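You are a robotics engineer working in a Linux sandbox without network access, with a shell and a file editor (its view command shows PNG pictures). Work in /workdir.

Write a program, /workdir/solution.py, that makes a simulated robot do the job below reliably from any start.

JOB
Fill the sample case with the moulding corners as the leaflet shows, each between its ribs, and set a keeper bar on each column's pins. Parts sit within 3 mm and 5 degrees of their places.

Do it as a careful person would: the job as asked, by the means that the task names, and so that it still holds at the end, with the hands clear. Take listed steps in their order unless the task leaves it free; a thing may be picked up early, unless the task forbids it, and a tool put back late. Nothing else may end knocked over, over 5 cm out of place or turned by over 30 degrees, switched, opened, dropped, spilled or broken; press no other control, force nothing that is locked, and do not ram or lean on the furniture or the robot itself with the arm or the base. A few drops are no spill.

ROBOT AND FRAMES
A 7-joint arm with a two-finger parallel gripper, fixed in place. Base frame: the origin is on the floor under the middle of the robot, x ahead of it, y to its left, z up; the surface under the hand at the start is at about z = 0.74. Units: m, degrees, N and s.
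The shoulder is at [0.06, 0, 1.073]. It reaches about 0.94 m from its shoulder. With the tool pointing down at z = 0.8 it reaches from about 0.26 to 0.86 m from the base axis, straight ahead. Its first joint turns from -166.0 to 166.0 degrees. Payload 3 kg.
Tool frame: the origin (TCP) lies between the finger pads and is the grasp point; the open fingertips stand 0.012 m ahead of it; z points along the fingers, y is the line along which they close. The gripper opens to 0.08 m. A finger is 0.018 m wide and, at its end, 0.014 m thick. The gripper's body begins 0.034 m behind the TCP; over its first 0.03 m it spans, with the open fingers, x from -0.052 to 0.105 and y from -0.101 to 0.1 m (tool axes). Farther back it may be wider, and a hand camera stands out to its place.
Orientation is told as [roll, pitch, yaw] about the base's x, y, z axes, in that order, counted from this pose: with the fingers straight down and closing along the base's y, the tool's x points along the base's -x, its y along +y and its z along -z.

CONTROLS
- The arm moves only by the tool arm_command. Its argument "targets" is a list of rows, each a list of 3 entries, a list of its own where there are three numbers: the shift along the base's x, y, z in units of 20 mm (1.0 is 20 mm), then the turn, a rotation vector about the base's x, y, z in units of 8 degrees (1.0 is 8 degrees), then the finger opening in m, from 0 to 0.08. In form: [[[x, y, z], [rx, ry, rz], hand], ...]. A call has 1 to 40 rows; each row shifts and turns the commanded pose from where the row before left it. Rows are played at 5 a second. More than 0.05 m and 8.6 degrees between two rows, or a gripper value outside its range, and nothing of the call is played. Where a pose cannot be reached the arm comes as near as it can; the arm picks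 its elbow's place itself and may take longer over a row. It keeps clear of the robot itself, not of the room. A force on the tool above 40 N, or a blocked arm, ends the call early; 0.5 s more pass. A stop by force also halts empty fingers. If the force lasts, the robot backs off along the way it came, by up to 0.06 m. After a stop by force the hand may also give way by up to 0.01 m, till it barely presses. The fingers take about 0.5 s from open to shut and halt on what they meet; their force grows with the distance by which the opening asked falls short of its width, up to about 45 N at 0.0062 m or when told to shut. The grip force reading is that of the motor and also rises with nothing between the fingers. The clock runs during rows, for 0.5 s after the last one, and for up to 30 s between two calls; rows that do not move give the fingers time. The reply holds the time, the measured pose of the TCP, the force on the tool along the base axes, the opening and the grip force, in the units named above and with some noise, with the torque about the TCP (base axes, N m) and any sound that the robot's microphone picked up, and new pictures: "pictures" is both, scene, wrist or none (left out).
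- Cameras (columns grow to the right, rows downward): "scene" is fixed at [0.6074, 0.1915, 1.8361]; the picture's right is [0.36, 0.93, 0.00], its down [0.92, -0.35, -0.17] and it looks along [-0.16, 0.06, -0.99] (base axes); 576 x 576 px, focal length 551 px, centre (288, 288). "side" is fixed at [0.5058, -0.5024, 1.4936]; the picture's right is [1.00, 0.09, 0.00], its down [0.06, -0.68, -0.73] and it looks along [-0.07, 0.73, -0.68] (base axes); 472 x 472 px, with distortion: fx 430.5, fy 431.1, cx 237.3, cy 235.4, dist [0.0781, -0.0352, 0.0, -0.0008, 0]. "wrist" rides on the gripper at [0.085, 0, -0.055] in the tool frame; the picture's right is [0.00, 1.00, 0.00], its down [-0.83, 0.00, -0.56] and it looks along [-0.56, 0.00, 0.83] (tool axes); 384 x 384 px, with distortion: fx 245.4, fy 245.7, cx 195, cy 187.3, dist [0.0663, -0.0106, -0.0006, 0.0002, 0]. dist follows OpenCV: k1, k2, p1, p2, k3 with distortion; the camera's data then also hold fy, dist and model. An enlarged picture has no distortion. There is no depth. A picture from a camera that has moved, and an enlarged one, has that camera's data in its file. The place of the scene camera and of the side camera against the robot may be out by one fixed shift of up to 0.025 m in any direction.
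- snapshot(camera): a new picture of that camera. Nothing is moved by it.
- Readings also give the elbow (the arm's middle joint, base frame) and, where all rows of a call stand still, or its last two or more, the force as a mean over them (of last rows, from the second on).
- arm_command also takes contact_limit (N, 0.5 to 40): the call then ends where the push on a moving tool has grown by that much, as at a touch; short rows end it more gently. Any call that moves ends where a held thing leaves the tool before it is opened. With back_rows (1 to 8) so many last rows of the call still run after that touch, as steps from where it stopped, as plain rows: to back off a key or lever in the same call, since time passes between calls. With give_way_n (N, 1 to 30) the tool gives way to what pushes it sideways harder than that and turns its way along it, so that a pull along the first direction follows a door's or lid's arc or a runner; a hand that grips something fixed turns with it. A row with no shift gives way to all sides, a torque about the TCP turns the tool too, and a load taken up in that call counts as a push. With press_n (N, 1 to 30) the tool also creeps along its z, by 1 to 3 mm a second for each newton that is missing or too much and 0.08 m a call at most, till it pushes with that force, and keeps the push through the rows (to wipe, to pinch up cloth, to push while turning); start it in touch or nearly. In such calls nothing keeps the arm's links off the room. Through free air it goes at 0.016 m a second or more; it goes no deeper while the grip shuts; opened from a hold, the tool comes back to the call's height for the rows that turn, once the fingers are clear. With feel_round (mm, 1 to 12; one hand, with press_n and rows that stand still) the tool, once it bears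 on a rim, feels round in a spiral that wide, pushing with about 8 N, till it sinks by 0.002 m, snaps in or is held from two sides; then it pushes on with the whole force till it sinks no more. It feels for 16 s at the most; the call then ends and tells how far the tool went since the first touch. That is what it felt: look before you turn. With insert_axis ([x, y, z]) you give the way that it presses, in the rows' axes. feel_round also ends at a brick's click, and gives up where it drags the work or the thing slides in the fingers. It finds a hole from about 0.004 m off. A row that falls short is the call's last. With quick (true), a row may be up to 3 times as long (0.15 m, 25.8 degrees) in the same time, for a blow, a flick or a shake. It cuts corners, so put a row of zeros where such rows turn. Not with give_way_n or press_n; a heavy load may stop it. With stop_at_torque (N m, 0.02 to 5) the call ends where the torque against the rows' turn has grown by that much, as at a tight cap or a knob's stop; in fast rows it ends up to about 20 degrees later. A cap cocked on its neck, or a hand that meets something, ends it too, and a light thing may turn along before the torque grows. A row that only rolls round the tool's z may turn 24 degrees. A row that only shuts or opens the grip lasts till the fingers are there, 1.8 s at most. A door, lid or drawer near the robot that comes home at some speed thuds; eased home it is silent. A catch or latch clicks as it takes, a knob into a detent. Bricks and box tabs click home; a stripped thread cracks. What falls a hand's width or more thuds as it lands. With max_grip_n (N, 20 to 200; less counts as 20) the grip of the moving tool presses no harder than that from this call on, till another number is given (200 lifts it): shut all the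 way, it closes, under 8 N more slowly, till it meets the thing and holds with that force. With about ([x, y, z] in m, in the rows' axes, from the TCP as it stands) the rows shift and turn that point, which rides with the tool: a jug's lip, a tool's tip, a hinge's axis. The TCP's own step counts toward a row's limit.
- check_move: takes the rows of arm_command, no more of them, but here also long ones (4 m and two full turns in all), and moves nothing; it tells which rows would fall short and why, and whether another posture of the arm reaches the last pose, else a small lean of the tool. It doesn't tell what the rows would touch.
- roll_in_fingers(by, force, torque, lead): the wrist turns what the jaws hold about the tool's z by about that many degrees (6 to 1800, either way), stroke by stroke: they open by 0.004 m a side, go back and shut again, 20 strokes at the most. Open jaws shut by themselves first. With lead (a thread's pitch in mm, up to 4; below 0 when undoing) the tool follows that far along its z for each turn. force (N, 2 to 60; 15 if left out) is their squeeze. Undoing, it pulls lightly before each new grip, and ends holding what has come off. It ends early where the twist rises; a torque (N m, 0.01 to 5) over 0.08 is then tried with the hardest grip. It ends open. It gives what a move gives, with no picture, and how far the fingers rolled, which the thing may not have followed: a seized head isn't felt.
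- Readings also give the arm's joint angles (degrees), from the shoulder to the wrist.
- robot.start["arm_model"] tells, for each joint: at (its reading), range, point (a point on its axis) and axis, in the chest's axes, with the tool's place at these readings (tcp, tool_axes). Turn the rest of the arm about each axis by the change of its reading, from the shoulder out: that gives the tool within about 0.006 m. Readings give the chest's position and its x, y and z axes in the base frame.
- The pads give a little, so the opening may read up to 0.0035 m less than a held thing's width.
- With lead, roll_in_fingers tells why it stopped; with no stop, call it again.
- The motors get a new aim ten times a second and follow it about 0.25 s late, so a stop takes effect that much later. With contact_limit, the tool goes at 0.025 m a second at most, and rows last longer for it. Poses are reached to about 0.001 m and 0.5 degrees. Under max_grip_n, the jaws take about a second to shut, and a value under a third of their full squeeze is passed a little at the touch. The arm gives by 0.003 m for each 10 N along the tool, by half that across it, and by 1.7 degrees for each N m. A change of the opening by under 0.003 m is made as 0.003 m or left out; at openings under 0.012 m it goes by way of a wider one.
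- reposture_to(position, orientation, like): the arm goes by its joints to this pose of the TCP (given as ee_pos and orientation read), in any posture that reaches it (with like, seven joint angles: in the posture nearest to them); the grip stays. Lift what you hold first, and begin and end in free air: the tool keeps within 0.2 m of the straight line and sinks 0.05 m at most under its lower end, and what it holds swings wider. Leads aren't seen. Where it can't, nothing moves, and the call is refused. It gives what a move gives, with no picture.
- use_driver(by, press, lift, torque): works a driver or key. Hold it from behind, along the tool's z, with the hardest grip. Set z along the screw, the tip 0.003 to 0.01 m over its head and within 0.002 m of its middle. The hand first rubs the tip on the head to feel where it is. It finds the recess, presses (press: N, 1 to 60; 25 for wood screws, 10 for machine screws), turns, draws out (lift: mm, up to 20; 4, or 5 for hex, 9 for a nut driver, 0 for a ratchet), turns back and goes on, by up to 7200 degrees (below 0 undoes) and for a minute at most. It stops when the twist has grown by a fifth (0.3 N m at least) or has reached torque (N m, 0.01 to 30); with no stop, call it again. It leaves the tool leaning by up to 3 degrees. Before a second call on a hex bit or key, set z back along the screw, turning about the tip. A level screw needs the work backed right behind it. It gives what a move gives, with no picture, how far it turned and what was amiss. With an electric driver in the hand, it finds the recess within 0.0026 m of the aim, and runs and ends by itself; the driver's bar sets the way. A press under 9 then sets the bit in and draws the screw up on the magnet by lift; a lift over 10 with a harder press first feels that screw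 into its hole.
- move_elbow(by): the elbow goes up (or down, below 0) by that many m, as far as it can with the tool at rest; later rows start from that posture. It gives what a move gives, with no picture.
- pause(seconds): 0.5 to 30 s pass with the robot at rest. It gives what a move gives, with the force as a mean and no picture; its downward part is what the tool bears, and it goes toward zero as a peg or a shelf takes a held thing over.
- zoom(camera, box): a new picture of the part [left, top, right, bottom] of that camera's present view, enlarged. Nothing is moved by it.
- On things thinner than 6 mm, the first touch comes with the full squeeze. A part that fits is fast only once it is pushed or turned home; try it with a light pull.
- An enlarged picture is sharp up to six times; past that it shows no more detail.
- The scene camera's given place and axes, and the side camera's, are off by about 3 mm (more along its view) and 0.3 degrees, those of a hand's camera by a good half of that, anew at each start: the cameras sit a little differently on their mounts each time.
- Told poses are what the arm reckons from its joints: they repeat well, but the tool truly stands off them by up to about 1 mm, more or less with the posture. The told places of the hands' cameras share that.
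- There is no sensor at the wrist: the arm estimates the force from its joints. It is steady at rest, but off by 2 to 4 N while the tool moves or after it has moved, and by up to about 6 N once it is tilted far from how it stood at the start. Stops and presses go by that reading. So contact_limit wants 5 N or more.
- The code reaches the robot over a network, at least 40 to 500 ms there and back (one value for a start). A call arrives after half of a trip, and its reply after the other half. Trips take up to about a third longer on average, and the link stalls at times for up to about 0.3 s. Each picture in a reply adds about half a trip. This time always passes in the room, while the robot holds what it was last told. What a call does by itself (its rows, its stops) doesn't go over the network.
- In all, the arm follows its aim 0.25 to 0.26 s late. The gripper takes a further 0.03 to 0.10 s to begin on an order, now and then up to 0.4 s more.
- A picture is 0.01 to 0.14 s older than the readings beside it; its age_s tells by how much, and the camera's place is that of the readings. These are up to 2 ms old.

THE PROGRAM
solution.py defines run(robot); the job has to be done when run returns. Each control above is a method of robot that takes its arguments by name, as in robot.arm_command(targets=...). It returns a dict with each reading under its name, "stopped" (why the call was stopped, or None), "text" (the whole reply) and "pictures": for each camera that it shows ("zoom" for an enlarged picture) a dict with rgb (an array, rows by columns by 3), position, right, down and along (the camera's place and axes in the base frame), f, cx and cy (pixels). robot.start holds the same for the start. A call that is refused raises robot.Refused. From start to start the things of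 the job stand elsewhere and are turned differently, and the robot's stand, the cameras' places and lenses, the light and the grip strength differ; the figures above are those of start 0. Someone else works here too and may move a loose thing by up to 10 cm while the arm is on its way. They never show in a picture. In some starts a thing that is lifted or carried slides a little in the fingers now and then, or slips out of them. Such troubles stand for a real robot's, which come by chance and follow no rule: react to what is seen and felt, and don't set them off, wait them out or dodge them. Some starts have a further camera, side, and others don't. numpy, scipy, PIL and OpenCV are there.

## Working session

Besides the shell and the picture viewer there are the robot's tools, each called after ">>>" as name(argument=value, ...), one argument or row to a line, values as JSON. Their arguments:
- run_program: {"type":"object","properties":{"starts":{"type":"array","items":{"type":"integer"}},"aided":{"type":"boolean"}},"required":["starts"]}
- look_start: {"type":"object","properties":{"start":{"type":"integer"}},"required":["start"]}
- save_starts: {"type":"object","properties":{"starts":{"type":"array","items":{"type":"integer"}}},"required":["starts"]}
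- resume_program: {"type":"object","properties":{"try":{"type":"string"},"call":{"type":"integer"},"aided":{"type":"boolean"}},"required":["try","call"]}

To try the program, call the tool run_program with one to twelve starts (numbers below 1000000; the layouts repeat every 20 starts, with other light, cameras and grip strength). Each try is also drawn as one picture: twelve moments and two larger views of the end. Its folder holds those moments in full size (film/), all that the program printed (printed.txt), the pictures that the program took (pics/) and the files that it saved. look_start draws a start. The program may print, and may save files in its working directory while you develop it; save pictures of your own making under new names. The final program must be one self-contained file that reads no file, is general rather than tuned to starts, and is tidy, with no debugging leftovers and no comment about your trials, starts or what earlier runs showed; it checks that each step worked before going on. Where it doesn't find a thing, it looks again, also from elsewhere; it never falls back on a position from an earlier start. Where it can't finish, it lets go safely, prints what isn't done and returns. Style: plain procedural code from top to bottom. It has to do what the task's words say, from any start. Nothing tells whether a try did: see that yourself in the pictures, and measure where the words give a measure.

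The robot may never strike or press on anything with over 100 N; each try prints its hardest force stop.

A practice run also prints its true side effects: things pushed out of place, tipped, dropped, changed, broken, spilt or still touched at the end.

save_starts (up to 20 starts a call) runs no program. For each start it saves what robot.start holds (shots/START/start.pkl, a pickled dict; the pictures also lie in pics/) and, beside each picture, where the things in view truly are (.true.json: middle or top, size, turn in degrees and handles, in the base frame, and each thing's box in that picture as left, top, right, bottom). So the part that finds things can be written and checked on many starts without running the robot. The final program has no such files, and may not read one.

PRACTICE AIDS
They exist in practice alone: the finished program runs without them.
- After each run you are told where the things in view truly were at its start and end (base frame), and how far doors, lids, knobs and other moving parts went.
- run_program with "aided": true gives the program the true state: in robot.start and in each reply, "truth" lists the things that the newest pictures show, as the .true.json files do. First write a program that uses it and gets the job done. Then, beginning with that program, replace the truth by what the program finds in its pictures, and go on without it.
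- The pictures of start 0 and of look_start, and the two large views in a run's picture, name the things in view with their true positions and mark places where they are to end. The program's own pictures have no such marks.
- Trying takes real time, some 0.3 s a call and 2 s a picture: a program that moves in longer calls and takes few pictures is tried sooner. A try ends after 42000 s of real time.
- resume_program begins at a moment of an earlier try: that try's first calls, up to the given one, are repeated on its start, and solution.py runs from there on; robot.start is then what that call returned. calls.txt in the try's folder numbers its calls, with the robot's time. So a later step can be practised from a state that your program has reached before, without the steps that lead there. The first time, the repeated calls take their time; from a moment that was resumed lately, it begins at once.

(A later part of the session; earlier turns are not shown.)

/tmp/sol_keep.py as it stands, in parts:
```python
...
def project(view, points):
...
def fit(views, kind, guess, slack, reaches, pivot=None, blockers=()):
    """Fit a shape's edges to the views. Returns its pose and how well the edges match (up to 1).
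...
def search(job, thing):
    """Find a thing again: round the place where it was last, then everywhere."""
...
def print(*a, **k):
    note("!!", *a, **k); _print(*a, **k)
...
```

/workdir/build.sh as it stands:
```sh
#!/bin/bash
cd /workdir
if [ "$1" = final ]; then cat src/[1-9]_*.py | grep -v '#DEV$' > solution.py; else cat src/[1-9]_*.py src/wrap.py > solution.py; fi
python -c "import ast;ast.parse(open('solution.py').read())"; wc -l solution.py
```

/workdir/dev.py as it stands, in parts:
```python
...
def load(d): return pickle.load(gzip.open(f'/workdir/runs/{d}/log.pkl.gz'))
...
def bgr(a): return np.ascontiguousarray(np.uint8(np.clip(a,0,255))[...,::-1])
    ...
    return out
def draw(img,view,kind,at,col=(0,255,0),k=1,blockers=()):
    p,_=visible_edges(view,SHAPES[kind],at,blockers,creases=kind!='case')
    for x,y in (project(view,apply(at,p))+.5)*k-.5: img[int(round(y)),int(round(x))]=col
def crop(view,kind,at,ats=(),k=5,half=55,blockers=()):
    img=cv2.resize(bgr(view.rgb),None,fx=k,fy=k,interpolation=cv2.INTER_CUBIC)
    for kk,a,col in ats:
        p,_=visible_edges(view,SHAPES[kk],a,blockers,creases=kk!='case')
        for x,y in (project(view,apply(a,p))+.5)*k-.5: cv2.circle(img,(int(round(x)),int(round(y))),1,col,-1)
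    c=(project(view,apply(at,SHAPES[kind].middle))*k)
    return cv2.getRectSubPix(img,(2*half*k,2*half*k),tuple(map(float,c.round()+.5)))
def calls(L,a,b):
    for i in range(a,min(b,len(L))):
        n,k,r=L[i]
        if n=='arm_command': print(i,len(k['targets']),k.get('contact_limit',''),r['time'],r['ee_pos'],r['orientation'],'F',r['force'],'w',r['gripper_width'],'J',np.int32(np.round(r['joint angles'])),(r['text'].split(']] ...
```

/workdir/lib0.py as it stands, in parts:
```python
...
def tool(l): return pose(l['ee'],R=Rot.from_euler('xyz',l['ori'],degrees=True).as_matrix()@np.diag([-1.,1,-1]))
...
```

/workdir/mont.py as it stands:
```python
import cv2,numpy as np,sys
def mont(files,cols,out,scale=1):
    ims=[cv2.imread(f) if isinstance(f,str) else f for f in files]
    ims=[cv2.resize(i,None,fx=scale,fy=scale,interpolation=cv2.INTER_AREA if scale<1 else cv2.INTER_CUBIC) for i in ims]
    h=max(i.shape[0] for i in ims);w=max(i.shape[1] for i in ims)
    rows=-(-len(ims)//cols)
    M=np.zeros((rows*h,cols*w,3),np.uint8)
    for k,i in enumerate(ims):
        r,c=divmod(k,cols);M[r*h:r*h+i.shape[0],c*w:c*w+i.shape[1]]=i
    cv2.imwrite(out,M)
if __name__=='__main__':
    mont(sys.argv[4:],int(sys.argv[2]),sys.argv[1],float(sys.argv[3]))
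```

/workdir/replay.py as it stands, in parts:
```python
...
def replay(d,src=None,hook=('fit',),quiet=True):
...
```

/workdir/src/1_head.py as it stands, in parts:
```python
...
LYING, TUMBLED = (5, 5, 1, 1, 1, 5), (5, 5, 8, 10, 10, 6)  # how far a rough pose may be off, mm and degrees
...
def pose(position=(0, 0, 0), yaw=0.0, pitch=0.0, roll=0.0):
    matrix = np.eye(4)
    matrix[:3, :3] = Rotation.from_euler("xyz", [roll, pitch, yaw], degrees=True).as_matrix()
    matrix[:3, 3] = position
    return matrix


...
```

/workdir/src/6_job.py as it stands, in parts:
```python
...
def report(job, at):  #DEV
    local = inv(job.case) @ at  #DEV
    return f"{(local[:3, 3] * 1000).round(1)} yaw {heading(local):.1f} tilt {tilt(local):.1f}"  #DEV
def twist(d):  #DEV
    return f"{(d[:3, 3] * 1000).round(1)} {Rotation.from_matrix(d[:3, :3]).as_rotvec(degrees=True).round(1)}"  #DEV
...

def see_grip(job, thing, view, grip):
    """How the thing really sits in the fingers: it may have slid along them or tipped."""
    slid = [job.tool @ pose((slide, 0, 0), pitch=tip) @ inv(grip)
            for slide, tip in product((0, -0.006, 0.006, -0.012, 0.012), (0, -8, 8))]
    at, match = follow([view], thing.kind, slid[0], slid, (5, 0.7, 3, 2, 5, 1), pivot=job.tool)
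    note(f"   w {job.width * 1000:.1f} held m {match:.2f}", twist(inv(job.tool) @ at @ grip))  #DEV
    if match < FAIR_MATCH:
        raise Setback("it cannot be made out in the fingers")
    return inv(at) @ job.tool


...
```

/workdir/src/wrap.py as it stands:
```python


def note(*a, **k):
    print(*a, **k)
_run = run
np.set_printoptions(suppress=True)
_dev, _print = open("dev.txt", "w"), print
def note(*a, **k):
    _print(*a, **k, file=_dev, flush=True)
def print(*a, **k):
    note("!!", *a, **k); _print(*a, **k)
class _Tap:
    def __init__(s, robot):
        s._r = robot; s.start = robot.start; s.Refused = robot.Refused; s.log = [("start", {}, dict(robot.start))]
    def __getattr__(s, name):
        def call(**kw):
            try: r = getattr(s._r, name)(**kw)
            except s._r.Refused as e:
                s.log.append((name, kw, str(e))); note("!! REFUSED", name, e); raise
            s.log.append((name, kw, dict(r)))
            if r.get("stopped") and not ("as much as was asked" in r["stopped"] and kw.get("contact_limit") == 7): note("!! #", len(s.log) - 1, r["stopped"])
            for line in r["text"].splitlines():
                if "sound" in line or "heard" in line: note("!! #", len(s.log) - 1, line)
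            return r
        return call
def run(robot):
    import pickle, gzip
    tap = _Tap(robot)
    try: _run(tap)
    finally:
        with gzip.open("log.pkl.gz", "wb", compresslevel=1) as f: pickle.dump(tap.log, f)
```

```bash
cd /workdir && sed -n 1,32p runs/011_start7/dev.txt | cut -c1-200; python -c "
from dev import *
L=load('011_start7'); calls(L,43,58)
im=[bgr(r['pictures'][list(r['pictures'])[0]]['rgb']) for i,(n,k,r) in enumerate(L[:58]) if n in('snapshot','zoom') and (i>40 or 11<i<14)]
im=[cv2.resize(i,(384,384)) for i in im]
print(len(im))
cv2.imwrite('v/a.png',cv2.resize(np.vstack([np.hstack(im[:3]),np.hstack(im[3:6])]),None,fx=1.3,fy=1.3))
"; grep held runs/011*/dev.txt | awk '{gsub(/[][]/," "); m=0; for(i=7;i<=12;i++){v=$i<0?-$i:$i; if(v>m)m=v}; if(m>1.3)print}'
```

```text
calibrated [0.75 0.56 0.61 0.6  0.59] [-0.0005  0.0002  0.0004] [0.4152 0.3442 0.7623] 45.06
leaflet 0.16 True
survey [0.59, 0.83, 0.84, 0.86, 0.8, 0.82, 0.62, 0.72, 0.78, 0.81, 0.69, 0.64, 0.7, 0.55, 0.66, 0.83, 0.77, 0.65]
flat black corner [ -9.4 223.  -10. ] yaw 134.9 tilt 0.0 m 0.72 d 1.7 grip [42.  7. 18.] 0.0 0.0 0.032
   w 13.1 held m 0.70 [-0.   0.   0.1] [ 0.  -0.4  0. ]
   w 13.1 held m 0.67 [-0.   0.2  0. ] [ 0.  -0.2  0.1]
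   case m 0.65 [-0.2 -0.3 -0.1] [0. 0. 0.] steer 0.5 down [0.1 0.2 0.8] [-0.   0.   0.2]
   check flat black corner m 0.48 off 0.8 [-0.6 -0.1 -0.2] [-0.  -0.1  0.1]
flat white corner [-146.1 -222.9  -10.5] yaw -44.9 tilt 0.7 m 0.86 d 0.9 grip [42.  7. 18.] 0.0 0.0 0.032
   w 13.1 held m 0.38 [4.8 0.8 2.7] [1.  9.5 1.2]
!! # 48 stopped in row 5: the force on the tool changed by as much as was asked; the commanded pose now lies on the row's line, as far along as the tool got
   w 13.1 held m 0.33 [8.9 0.6 4.4] [0.6 3.1 0.4]
   case m 0.52 [-0.5 -0.3  0.3] [0. 0. 0.] steer 1.3 down [1.7 0.3 0.6] [-0.1 -0.1 -0.2]
   check flat white corner m 0.44 off 7.1 [-1.6 -1.1  6.7] [-0.2  2.7  0.8]
!! unwound [40.5, -3.3, 3.6, 140.2, 0.1, 43.2, -1.1]
   found [ 66.5 110.6   5.8] yaw 135.8 tilt 1.6 0.66
flat white corner [ 66.7 110.7   5.9] yaw 135.8 tilt 2.4 m 0.82 d 1.0 grip [42.  7. 18.] 0.0 0.0 0.032
   w 13.1 held m 0.67 [0.4 0.3 0.3] [ 0.  -0.4 -0. ]
   w 13.1 held m 0.77 [ 0.  -0.2  0.1] [-0.1 -0.1 -0. ]
   case m 0.55 [-0.2 -0.3  0.1] [ 0. -0.  0.] steer 0.6 down [ 0.5 -0.2  0. ] [-0.2 -0.1  0.2]
   check flat white corner m 0.72 off 0.3 [-0.1  0.   0.1] [-0.  -0.1  0.2]
flat gold corner [ 70.7 222.8 -10.1] yaw 135.1 tilt 0.4 m 0.86 d 0.5 grip [42.  7. 18.] 0.0 0.0 0.032
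   w 13.1 held m 0.71 [ 0.  -0.   0.4] [ 0.1 -0.3  0.1]
   w 13.1 held m 0.79 [-0.5  0.  -0.3] [-0.  -0.   0.1]
   case m 0.57 [-0.  -0.4  0.1] [0. 0. 0.] steer 0.5 down [-0.4  0.   0.3] [ 0.   0.1 -0.2]
   check flat gold corner m 0.73 off 0.7 [-0.4 -0.2 -0. ] [-0.  -0.1  0.2]
flat red corner [ -10.2 -222.7  -10.2] yaw 135.1 tilt 0.3 m 0.86 d 0.8 grip [42.  7. 18.] 0.0 0.0 0.032
   w 13.1 held m 0.74 [ 0.  -0.2 -0.1] [-0.1 -0.2  0.2]
   w 13.1 held m 0.84 [ 0.1  0.3 -0.6] [-0.4 -0.5 -0.2]
   case m 0.58 [ 0.2 -0.4 -0.1] [0.  0.  0.1] steer 0.3 down [-0.   0.1  1.6] [0.2 0.1 0.1]
   check flat red corner m 0.79 off 0.5 [ 0.2  0.2 -0.1] [-0.  -0.1 -0.2]
flat brown corner [150.6 327.6 -10. ] yaw 135.0 tilt 0.2 m 0.86 d 0.6 grip [42.  7. 18.] 0.0 0.0 0.032
43 9 8 78.5 [0.5115, 0.0916, 0.7692] [0.5, -0.4, 0.1] F [0.5, 1.3, 0.8] w 0.032 J [  4  24   6 143  -9  13  18] 
44 2  79.5 [0.5118, 0.0905, 0.769] [0.5, -0.4, 0.1] F [0.2, 0.6, 0.5] w 0.032 J [  3  24   6 143  -9  13  18] 
45 1  80.5 [0.5115, 0.0907, 0.769] [0.3, -1.0, 0.1] F [1.1, 1.0, 0.5] w 0.0131 J [  4  24   5 143 -10  12  18] 
46 30  87.2 [0.3557, 0.4626, 0.8263] [0.0, 0.3, -179.6] F [0.9, 0.1, -0.5] w 0.0131 J [ 11  34  44 125 -41  37 -95] 
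48 7 8 89.3 [0.3513, 0.4627, 0.8139] [0.9, -9.5, -178.8] F [1.0, 1.1, 0.8] w 0.0131 J [   8   40   48  121  -33   42 -104] stopped in row 5: the force on the tool changed by as much as was asked; the commanded pose now lies on the row's line, as far along as the tool got
50 2  90.6 [0.3433, 0.463, 0.803] [1.7, -12.6, -178.5] F [-3.8, 0.0, 8.9] w 0.0131 J [   8   42   48  120  -32   44 -106] 
51 2  91.6 [0.3459, 0.463, 0.7977] [1.6, -12.6, -178.5] F [-2.1, 0.3, 6.2] w 0.0131 J [   8   43   47  119  -33   44 -106] 
52 2  92.5 [0.3459, 0.463, 0.7976] [1.6, -12.5, -178.5] F [-0.1, -1.1, 6.4] w 0.0131 J [   8   43   47  120  -33   44 -105] 
53 2  93.5 [0.3457, 0.4629, 0.7974] [1.6, -12.4, -178.5] F [1.2, -0.1, 5.5] w 0.0131 J [   8   43   47  120  -33   44 -105] 
54 2  94.5 [0.3456, 0.4629, 0.7974] [1.6, -12.4, -178.5] F [1.3, -0.2, 5.7] w 0.0131 J [   8   43   47  120  -33   44 -105] 
55 9 7 96.7 [0.3428, 0.463, 0.7904] [1.4, -12.7, -178.6] F [0.5, 0.8, 0.5] w 0.0131 J [   9   44   47  120  -33   43 -105] stopped in row 8: the force on the tool changed by as much as was asked; the commanded pose now lies on the row's line, as far along as the tool got
56 1  98.0 [0.3428, 0.4631, 0.7905] [1.4, -12.7, -178.1] F [0.0, 0.3, 0.3] w 0.0202 J [   9   44   47  120  -33   43 -105] 
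57 6  99.8 [0.3427, 0.4636, 0.8419] [1.4, -12.7, -178.1] F [-0.1, 0.5, 0.5] w 0.0202 J [   4   38   53  121  -29   47 -107] 
5
runs/011_start0/dev.txt:!! # 284 stopped in row 4: the held thing left the tool; the commanded pose is now the measured one
runs/011_start2/dev.txt:!! # 105 stopped in row 10: the held thing left the tool; the commanded pose is now the measured one
runs/011_start2/dev.txt:   w 17.1 held m 0.76  0.4 0.3 0.7    0.3 -3.9  0.  
runs/011_start2/dev.txt:   w 21.0 held m 0.59  -0.2  0.3  1.7    1.5 -3.1 -0.1 
runs/011_start2/dev.txt:   w 21.0 held m 0.63  0.5 0.6 1.6    1.6 -3.7  0.  
runs/011_start3/dev.txt:!! # 164 stopped in row 6: the held thing left the tool; the commanded pose is now the measured one
runs/011_start5/dev.txt:   w 13.2 held m 0.71  -0.6  0.1  0.4   -0.2 -1.4  0.2 
runs/011_start5/dev.txt:   w 20.9 held m 0.58  1.  0.3 0.9    1.9 -7.9 -0.  
runs/011_start6/dev.txt:   w 13.2 held m 0.71  -0.6 -0.  -0.7   -0.3 -1.4  0.  
runs/011_start6/dev.txt:   w 12.1 held m 0.72   0.2 -0.5  2.4   -0.2 -0.5  0.  
runs/011_start7/dev.txt:   w 13.1 held m 0.38  4.8 0.8 2.7   1.  9.5 1.2 
runs/011_start7/dev.txt:   w 13.1 held m 0.33  8.9 0.6 4.4   0.6 3.1 0.4 
runs/011_start7/dev.txt:!! # 189 stopped in row 6: the held thing left the tool; the commanded pose is now the measured one
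runs/011_start7/dev.txt:!! # 219 stopped in row 8: the held thing left the tool; the commanded pose is now the measured one
runs/011_start7/dev.txt:   w 20.9 held m 0.50   0.4 -0.   0.9    1.3 -3.5 -0.1 
runs/011_start7/dev.txt:   w 21.1 held m 0.68  -1.8 -0.1  0.5   -0.2  0.1 -0.1 
runs/011_start7/dev.txt:   w 20.9 held m 0.55  0.9 0.4 0.1    1.  -2.1 -0.  Traceback (most recent call last):
  File "<string>", line 7, in <module>
    cv2.imwrite('v/a.png',cv2.resize(np.vstack([np.hstack(im[:3]),np.hstack(im[3:6])]),None,fx=1.3,fy=1.3))
                                     ~~~~~~~~~^^^^^^^^^^^^^^^^^^^^^^^^^^^^^^^^^^^^^^^^
    return _nx.concatenate(arrs, 0, dtype=dtype, casting=casting)
           ~~~~~~~~~~~~~~~^^^^^^^^^^^^^^^^^^^^^^^^^^^^^^^^^^^^^^^
ValueError: all the input array dimensions except for the concatenation axis must match exactly, but along dimension 1, the array at index 0 has size 1152 and the array at index 1 has size 768
```

View /workdir/v/a.png

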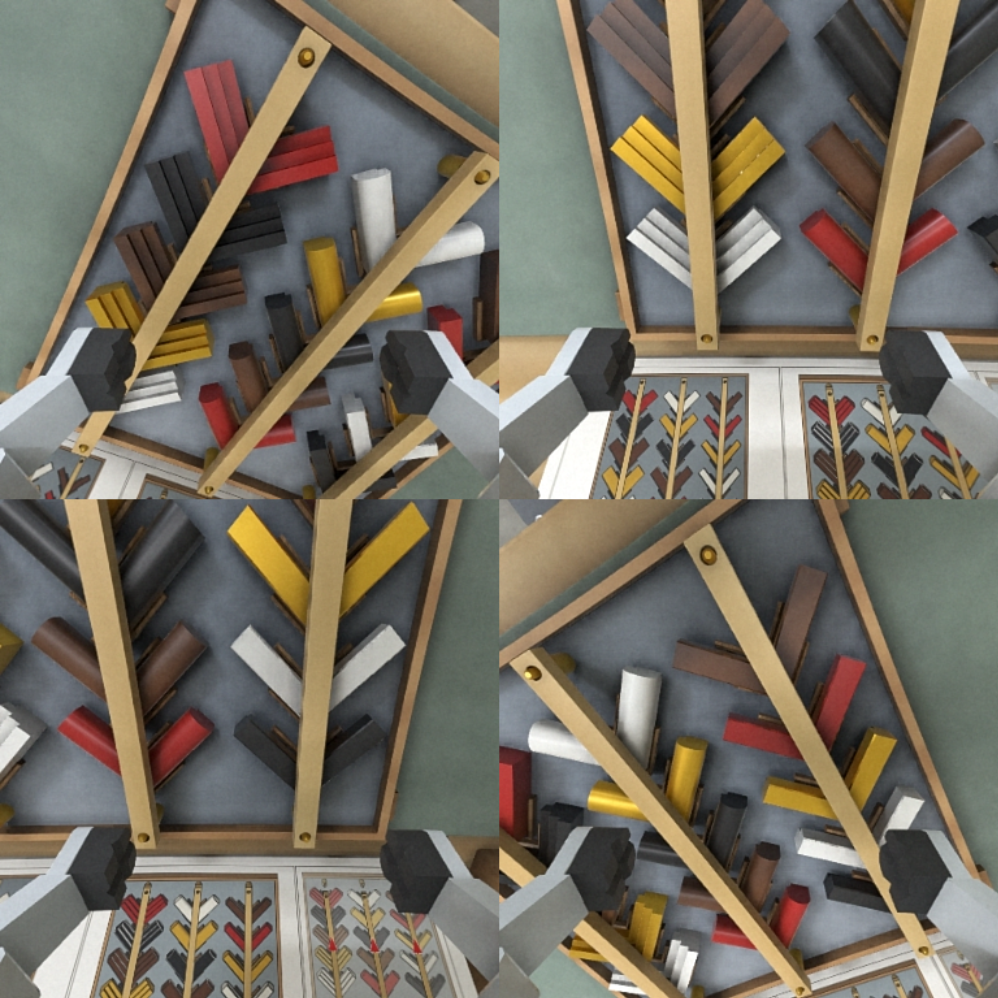

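```bash
cd /workdir && cat >> dev.py <<'E'
def sheet(ims,n=3,size=400,out='/workdir/v/a.png'):
    ims=[cv2.resize(i,(size,size),interpolation=cv2.INTER_AREA) for i in ims]; ims+=[0*ims[0]]*(-len(ims)%n)
    cv2.imwrite(out,np.vstack([np.hstack(ims[k:k+n]) for k in range(0,len(ims),n)]))
def pic(L,i):
    p=L[i][2]['pictures']; return bgr(p[list(p)[0]]['rgb'])
E
python -c "
from dev import *
L=load('011_start7')
sheet([pic(L,i) for i in (12,13,42,47,49,58)],3,450)"
```

```text
(no output)
```

View /workdir/v/a.png

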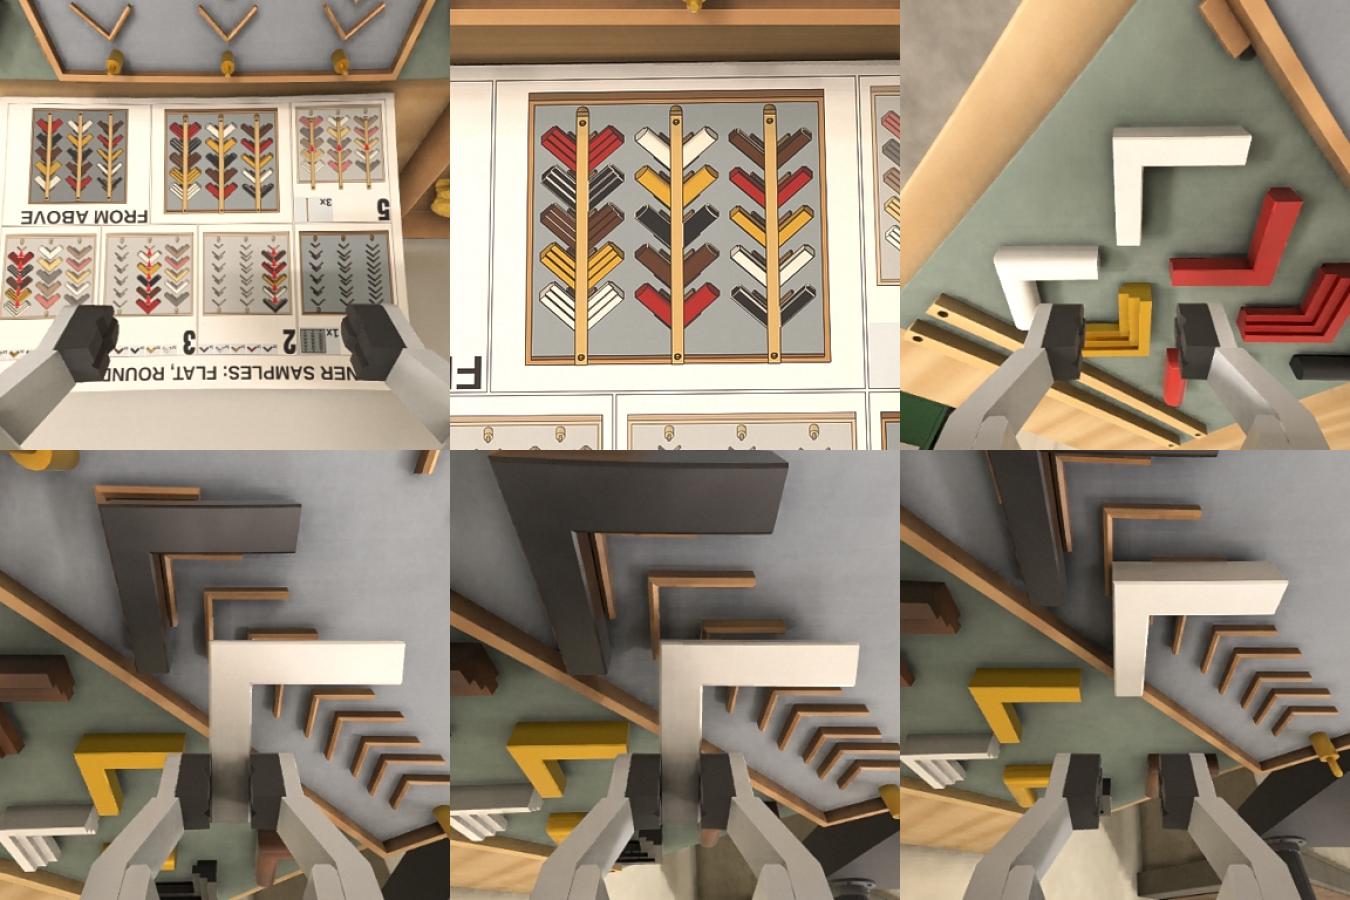

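```bash
cd /workdir && cat > t.py <<'E'
from dev import *
from replay import replay
import pickle,sys
out=[]
for d in sys.argv[1:]:
    rec,job,L=replay(d,hook=('follow','fit'))
    pickle.dump(([r for r in rec if r['fn']=='follow' and r['caller']=='see_grip']),open(f'/tmp/held_{d}.pkl','wb'))
    pickle.dump(([r for r in rec if r['fn']=='fit' and r['a'][1]=='bar' and r['caller']!='follow'],job.case),open(f'/tmp/bars_{d}.pkl','wb'))
E
time (python t.py 011_start7 011_start0 011_start6 & python t.py 011_start5 011_start2 ; wait); ls -la /tmp/*.pkl
cat > t2.py <<'E'
from dev import *
R=pickle.load(open('/tmp/held_011_start7.pkl','rb'))
ims=[]
for r in R[2:4]:
    views,kind,exp=r['a'][:3]; tool=r['k']['pivot']; grip=inv(exp)@tool
    res=[]
    for slide,dz,tip in product((0,-.008,.008),(0,.005),range(-40,41,10)):
        at,m=fit(views,kind,tool@pose((slide,0,dz),pitch=tip)@inv(grip),(5,.7,3,2,5,1),(10,8,5,3,2,1.5),pivot=tool)
        res.append((m,slide,dz,tip,at))
    res.sort(key=lambda e:-e[0])
    for m,slide,dz,tip,at in res[:6]: print(round(m,2),slide,dz,tip,twist(inv(tool)@at@grip))
    ims.append(crop(views[0],kind,res[0][-1],[(kind,res[0][-1],(0,255,0)),(kind,exp,(0,0,255))],k=2,half=170))
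sheet(ims,2,680)
E
python t2.py
```

```text
-rw-r--r-- 1 agent agent 421897191 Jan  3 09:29 /tmp/bars_011_start0.pkl
-rw-r--r-- 1 agent agent  53174619 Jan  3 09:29 /tmp/bars_011_start2.pkl
-rw-r--r-- 1 agent agent  53174619 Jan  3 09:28 /tmp/bars_011_start5.pkl
-rw-r--r-- 1 agent agent 147999511 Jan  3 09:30 /tmp/bars_011_start6.pkl
-rw-r--r-- 1 agent agent  53177091 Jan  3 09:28 /tmp/bars_011_start7.pkl
-rw-r--r-- 1 agent agent 194867892 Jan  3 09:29 /tmp/held_011_start0.pkl
-rw-r--r-- 1 agent agent 218488244 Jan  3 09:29 /tmp/held_011_start2.pkl
-rw-r--r-- 1 agent agent 218488242 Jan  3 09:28 /tmp/held_011_start5.pkl
-rw-r--r-- 1 agent agent 212583172 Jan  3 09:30 /tmp/held_011_start6.pkl
-rw-r--r-- 1 agent agent 224393312 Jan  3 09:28 /tmp/held_011_start7.pkl
0.71 0.008 0.005 -20 [ 4.5 -0.   6.9] [ -0.6 -28.1   0.2]
0.71 0 0.005 -30 [ 4.5 -0.   6.9] [ -0.7 -28.2   0.2]
0.7 0.008 0.005 -30 [ 4.6 -0.   6.9] [ -0.6 -28.3   0.2]
0.7 0.008 0 -20 [ 4.8 -0.   6.5] [  0.5 -26.9   0.5]
0.66 0.008 0 -30 [6.7 0.  3.7] [ -0.  -33.5   0.3]
0.63 0.008 0.005 -40 [7.7 0.  2.6] [ -0.5 -37.2   0.2]
0.63 0 0.005 -30 [-1.7 -0.1  5.8] [  0.7 -31.7  -0.4]
0.53 0 0 -30 [0.1 0.  3.1] [  0.7 -38.7  -0.6]
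0.53 0 0 -40 [ 0.2 -0.   3.1] [  0.6 -39.3  -0.5]
0.52 0 0.005 -40 [ 0.  -0.1  3.3] [  0.4 -39.4  -0.6]
0.52 0 0.005 -20 [-2.2 -0.1  8. ] [  0.6 -22.8  -0.2]
0.47 0.008 0 -40 [ 4.3 -0.4 -1.1] [  0.1 -39.3   0.3]
real	2m20.286s
user	3m44.529s
sys	0m6.287s
```

View /workdir/v/a.png

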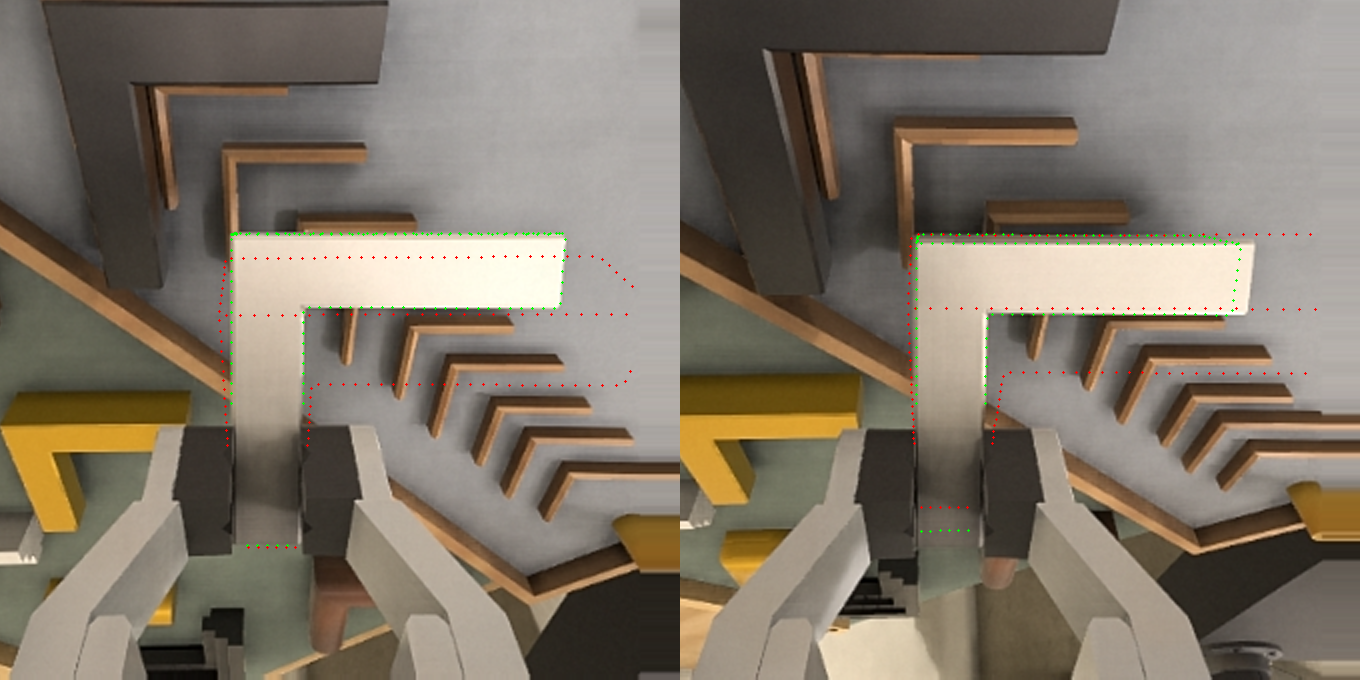

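```bash
cd /workdir && python -c "
from dev import *
L=load('011_start13'); calls(L,5,6); calls(L,119,128)"
cat > solution.py <<'E'
import numpy as np, re
def run(robot):
    r=robot.arm_command(targets=[[[0,0,0],[0,-20/8/4,0],0.0]]*4)
    def go(p,n=5):
        nonlocal r
        r=robot.arm_command(targets=[[list((np.array(p)-r['ee_pos'])/n/.02),[0,0,0],0.0]]*n+[[[0,0,0],[0,0,0],0.0]])
    go((0.42,0.05,0.83))
    for step,lim in ((.0008,7),(.0015,7),(.0015,5),(.002,7),(.0025,7),(.003,7),(.004,7),(.005,7)):
      for dz in (0,.0007):
        go((0.42,0.05,0.787+dz))
        r=robot.arm_command(targets=[[[0,0,-step/.02],[0,0,0],0.0]]*int(.024/step),contact_limit=lim)
        print(step,lim,r['ee_pos'],r['force'],r['text'].split(']]')[-1].strip()[:130].replace('\n',' '))
        m=re.search(r'hardest at (\d+)',r['text'])
        if m and int(m.group(1))>62: go((0.42,0.05,0.83)); return
    go((0.42,0.05,0.83))
E
```

```text
5 9  9.8 [0.4089, 0.0021, 0.8367] [0.2, 20.2, 0.0] F [-0.7, 0.6, -1.0] w 0.0799 J [ 19   5 -18 152   3  44  -2] 
119 16  203.8 [0.4762, 0.0215, 0.8249] [0.2, 0.2, 135.2] F [-0.7, 0.7, -1.4] w 0.0171 J [ -44   13   42  152  -27   20 -113] 
121 6 8 206.4 [0.4756, 0.0234, 0.7927] [0.0, -0.3, 135.2] F [-0.6, 0.0, -0.2] w 0.0171 J [ -38   20   34  150  -38   18 -104] 
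123 2  207.7 [0.4766, 0.0237, 0.7897] [0.0, -0.3, 135.2] F [-0.4, 0.4, -0.2] w 0.0171 J [ -38   21   33  149  -39   17 -104] 
124 2  208.6 [0.476, 0.0241, 0.7875] [-0.3, 0.4, 135.2] F [-0.3, 0.4, -0.6] w 0.0171 J [ -36   21   32  149  -41   16 -102] 
125 9 7 210.7 [0.476, 0.0243, 0.7798] [0.0, -0.3, 135.2] F [-0.9, 0.7, 1.6] w 0.0171 J [ -36   22   30  148  -42   16 -101] stops so far: 1, the hardest at 40 N
stopped in row 8: the force on the tool passed its limit at 40 N (the readings are from after the stop); the commanded pose is now the measured one
126 1  211.7 [0.476, 0.0242, 0.7798] [0.0, -0.3, 135.2] F [-0.3, 0.1, 0.0] w 0.0241 J [ -36   22   30  148  -42   16 -101] stops so far: 1, the hardest at 40 N
127 6  213.5 [0.4759, 0.0238, 0.842] [0.0, -0.3, 135.2] F [0.8, 0.5, -2.6] w 0.0241 J [ -50   10   50  152  -20   22 -118] stops so far: 1, the hardest at 40 N
```

>>> resume_program(
  try="011_start13",
  call=5,
)

```text
start 13: the program ran to its end; ended at 83 s after 35 calls; force stops 4, the hardest at 40 N; side effects: none; picture: runs/012_start13/film.png
truly, at the start (base frame, m): flat black corner sample middle [0.4, 0.223, 0.76], turned -90.0 degrees; flat white corner sample middle [0.318, -0.223, 0.76], turned 90.0 degrees; flat gold corner sample middle [0.48, 0.223, 0.76], turned -90.0 degrees; flat red corner sample middle [0.4, -0.223, 0.76], turned -90.0 degrees; flat brown corner sample middle [0.56, 0.328, 0.76], turned -90.0 degrees; keeper bar middle [0.437, 0.412, 0.757], turned -90.0 degrees; round red corner sample middle [0.479, -0.328, 0.76], turned 90.0 degrees; round brown corner sample middle [0.319, 0.223, 0.76], turned -90.0 degrees; round black corner sample middle [0.559, -0.223, 0.76], turned -90.0 degrees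; round gold corner sample middle [0.399, 0.328, 0.76], turned -90.0 degrees; round white corner sample middle [0.319, -0.328, 0.76], turned 90.0 degrees; keeper bar middle [0.437, -0.398, 0.757], turned -90.0 degrees; stepped white corner sample middle [0.477, 0.328, 0.76], turned -90.0 degrees; stepped gold corner sample middle [0.397, -0.328, 0.76], turned -90.0 degrees; stepped brown corner sample middle [0.557, 0.223, 0.76], turned -90.0 degrees; stepped black corner sample middle [0.321, 0.328, 0.76], turned 90.0 degrees
truly, at the end (base frame, m): flat black corner sample middle [0.4, 0.223, 0.76], turned -90.0 degrees; flat white corner sample middle [0.318, -0.223, 0.76], turned 90.0 degrees; flat gold corner sample middle [0.48, 0.223, 0.76], turned -90.0 degrees; flat red corner sample middle [0.4, -0.223, 0.76], turned -90.0 degrees; flat brown corner sample middle [0.56, 0.328, 0.76], turned -90.0 degrees; keeper bar middle [0.437, 0.412, 0.757], turned -90.0 degrees; round red corner sample middle [0.479, -0.328, 0.76], turned 90.0 degrees; round brown corner sample middle [0.319, 0.223, 0.76], turned -90.0 degrees; round black corner sample middle [0.559, -0.223, 0.76], turned -90.0 degrees; round gold corner sample middle [0.399, 0.328, 0.76], turned -90.0 degrees; round white corner sample middle [0.319, -0.328, 0.76], turned 90.0 degrees; keeper bar middle [0.437, -0.398, 0.757], turned -90.0 degrees; stepped white corner sample middle [0.477, 0.328, 0.76], turned -90.0 degrees; stepped gold corner sample middle [0.397, -0.328, 0.76], turned -90.0 degrees; stepped brown corner sample middle [0.557, 0.223, 0.76], turned -90.0 degrees; stepped black corner sample middle [0.321, 0.328, 0.76], turned 90.0 degrees
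0.5, 11.7] stopped in row 11: the force on the tool changed by as much as was asked; the commanded pose now lies on the row's line, as far al
0.0015 7 [0.4199, 0.0505, 0.7741] [-4.7, -0.4, 8.7] stopped in row 12: the force on the tool changed by as much as was asked; the commanded pose now lies on the row's line, as far al
0.0015 5 [0.4203, 0.0501, 0.774] [-0.2, 0.3, 0.0] stopped in row 11: the force on the tool changed by as much as was asked; the commanded pose now lies on the row's line, as far al
0.0015 5 [0.42, 0.0493, 0.7741] [0.2, 0.1, 3.0] stopped in row 11: the force on the tool changed by as much as was asked; the commanded pose now lies on the row's line, as far al
0.002 7 [0.4197, 0.0505, 0.774] [-1.1, -1.1, -0.2] stopped in row 9: the force on the tool changed by as much as was asked; the commanded pose now lies on the row's line, as far alo
0.002 7 [0.4199, 0.0493, 0.774] [-0.6, -0.2, -0.8] stopped in row 9: the force on the tool changed by as much as was asked; the commanded pose now lies on the row's line, as far alo
0.0025 7 [0.4204, 0.0503, 0.7739] [-0.7, -0.1, -0.3] stops so far: 1, the hardest at 40 N stopped in row 8: the force on the tool passed its limit at 40 N (the readings are from after
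0.0025 7 [0.4203, 0.0499, 0.7744] [-0.7, 0.1, 0.3] stops so far: 1, the hardest at 40 N stopped in row 8: the force on the tool changed by as much as was asked; the commanded pose n
0.003 7 [0.4199, 0.0496, 0.7738] [-0.4, 0.2, -0.3] stops so far: 1, the hardest at 40 N stopped in row 7: the force on the tool changed by as much as was asked; the commanded pose n
0.003 7 [0.4196, 0.05, 0.7741] [-0.5, 0.2, -0.1] stops so far: 2, the hardest at 40 N stopped in row 7: the force on the tool passed its limit at 40 N (the readings are from after
0.004 7 [0.4203, 0.05, 0.7738] [-1.1, 0.0, -1.1] stops so far: 2, the hardest at 40 N stopped in row 5: the force on the tool changed by as much as was asked; the commanded pose n
0.004 7 [0.4198, 0.0503, 0.7739] [-0.5, 0.1, 1.2] stops so far: 3, the hardest at 40 N stopped in row 5: the force on the tool passed its limit at 40 N (the readings are from after
0.005 7 [0.4197, 0.0491, 0.7735] [-0.6, 0.1, 0.1] stops so far: 3, the hardest at 40 N stopped in row 4: the force on the tool changed by as much as was asked; the commanded pose n
0.005 7 [0.4202, 0.0502, 0.7743] [-0.3, 0.5, 0.3] stops so far: 4, the hardest at 40 N stopped in row 4: the force on the tool passed its limit at 40 N (the readings are from after
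```

```bash
cd /workdir && ./build.sh && cat > t2.py <<'E'
from dev import *
R,case=pickle.load(open('/tmp/bars_011_start0.pkl','rb'))
job=SimpleNamespace(case=case)
for r in R:
    if 280<r['call']<322 and r['r'][1]>.5: print(r['call'],len(r['a'][0]),report(job,r['a'][2]),'->',report(job,r['r'][0]),round(r['r'][1],3))
r=[r for r in R if r['call']==293][0]
views,kind,guess=r['a'][:3]; bl=r['k']['blockers']
flat=case@pose((-.0015,-.3979,-.0103),-.35)
for sl in ((5,5,1,.1,1,5),LYING,(5,5,8,3,10,6),TUMBLED):
    at,m=fit(views,kind,flat,sl,(6,5,4,3,2,2,1.5,1.5),blockers=bl); print(sl,report(job,at),m)
    if sl[3]==.1: a0=at
ims=[]
for v in views:
    for end in (-1,1):
        c=a0@pose((end*.135,0,0))
        p=project(v,c[:3,3])
        if 0<p.min() and p.max()<384: ims.append(crop(v,'bar',c,[('bar',a0,(0,255,0)),('bar',r['r'][0],(0,0,255))],k=7,half=32))
sheet(ims,3,448)
E
python t2.py
```

```text
1039 solution.py
293 4 [  -1.1 -398.5  -13. ] yaw -0.4 tilt 0.0 -> [  -1.6 -399.3  -10.6] yaw -0.4 tilt 8.2 0.841
293 4 [  -0.1 -435.5  -13. ] yaw 180.0 tilt 0.0 -> [  -0.6 -435.8  -11.1] yaw 180.0 tilt 0.8 0.785
293 4 [  -4.1 -402.5    3. ] yaw -0.4 tilt 0.0 -> [  -1.6 -396.2  -10.8] yaw -0.4 tilt 10.0 0.853
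293 4 [  -6.1 -398.5    3. ] yaw 178.0 tilt 0.0 -> [  -1.6 -396.2  -10.8] yaw 179.6 tilt 10.0 0.853
293 4 [  -3.1 -433.5    3. ] yaw -178.4 tilt 0.0 -> [  -0.7 -435.8  -11.1] yaw 180.0 tilt 0.8 0.785
293 4 [  -4.1 -429.5    3. ] yaw -0.0 tilt 0.0 -> [  -0.7 -436.4  -10.8] yaw -0.0 tilt 2.8 0.791
293 4 [  -4.1 -433.5    3. ] yaw -1.6 tilt 0.0 -> [  -0.7 -435.8  -11.1] yaw -0.0 tilt 0.8 0.785
293 4 [  -3.1 -437.5    3. ] yaw -0.0 tilt 0.0 -> [  -0.7 -435.8  -11.1] yaw -0.0 tilt 0.8 0.785
293 4 [  -9.1 -397.5   17. ] yaw 177.5 tilt 0.0 -> [  -1.9 -399.3  -10.5] yaw 179.5 tilt 8.0 0.831
293 4 [  -5.1 -398.5   17. ] yaw 2.1 tilt 0.0 -> [  -1.7 -399.3  -10.6] yaw -0.4 tilt 8.2 0.841
295 1 [  -1.6 -396.2  -10.8] yaw -0.4 tilt 10.0 -> [  -0.9 -396.8  -11.1] yaw -0.3 tilt 7.8 0.844
309 6 [  -1. -436.  -10.] yaw 180.0 tilt 0.0 -> [  -0.5 -436.2  -11. ] yaw -180.0 tilt 0.6 0.728
309 6 [  -1. -397.  -10.] yaw 179.6 tilt 0.0 -> [  -1.4 -398.5  -10.9] yaw 179.7 tilt 0.8 0.816
309 6 [  -1. -436.  -10.] yaw 180.0 tilt 0.0 -> [  -0.5 -436.2  -11. ] yaw -180.0 tilt 0.6 0.728
309 6 [  -1. -397.  -10.] yaw 179.6 tilt 0.0 -> [  -1.4 -398.5  -10.9] yaw 179.7 tilt 0.8 0.816
317 4 [  -1.4 -398.5  -10.9] yaw -0.3 tilt 0.8 -> [  -1.5 -399.4  -10.4] yaw -0.3 tilt 8.4 0.847
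317 4 [  -1.4 -397.5  -13. ] yaw 179.6 tilt 0.0 -> [  -1.5 -399.4  -10.4] yaw 179.7 tilt 8.3 0.847
317 4 [  -4.4 -434.5    3. ] yaw -1.6 tilt 0.0 -> [  -0.6 -435.8  -10.3] yaw -0.1 tilt 0.6 0.795
317 4 [  -4.4 -397.5    3. ] yaw -2.0 tilt 0.0 -> [  -1.6 -399.5  -10.4] yaw -0.3 tilt 8.4 0.847
317 4 [  -3.4 -430.5    3. ] yaw -0.0 tilt 0.0 -> [  -0.6 -435.8  -10.3] yaw -0.1 tilt 0.5 0.796
317 4 [  -1.4 -434.5    3. ] yaw 1.6 tilt 0.0 -> [  -0.6 -435.8  -10.3] yaw -0.1 tilt 0.6 0.795
317 4 [  -2.4 -397.5    3. ] yaw -178.8 tilt 0.0 -> [  -1.5 -399.4  -10.4] yaw 179.7 tilt 8.2 0.847
317 4 [  -3.4 -401.5    3. ] yaw 179.6 tilt 0.0 -> [  -1.6 -399.5  -10.4] yaw 179.7 tilt 8.6 0.846
317 4 [  -8.4 -431.5   17. ] yaw -2.1 tilt 0.0 -> [  -0.7 -436.2  -10.3] yaw -0.1 tilt 1.8 0.808
319 1 [  -1.5 -399.4  -10.4] yaw -0.3 tilt 8.2 -> [  -1.5 -399.3  -10.8] yaw -0.3 tilt 7.1 0.846
(5, 5, 1, 0.1, 1, 5) [  -1.6 -397.9  -10.9] yaw -0.4 tilt 0.3 0.8668694898733347
(5, 5, 1, 1, 1, 5) [  -1.6 -397.9  -10.9] yaw -0.4 tilt 0.3 0.8666009751204736
(5, 5, 8, 3, 10, 6) [  -1.6 -396.2  -10.8] yaw -0.4 tilt 9.7 0.8549433807030606
(5, 5, 8, 10, 10, 6) [  -1.6 -399.3  -10.6] yaw -0.4 tilt 8.2 0.8415347450041404
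```

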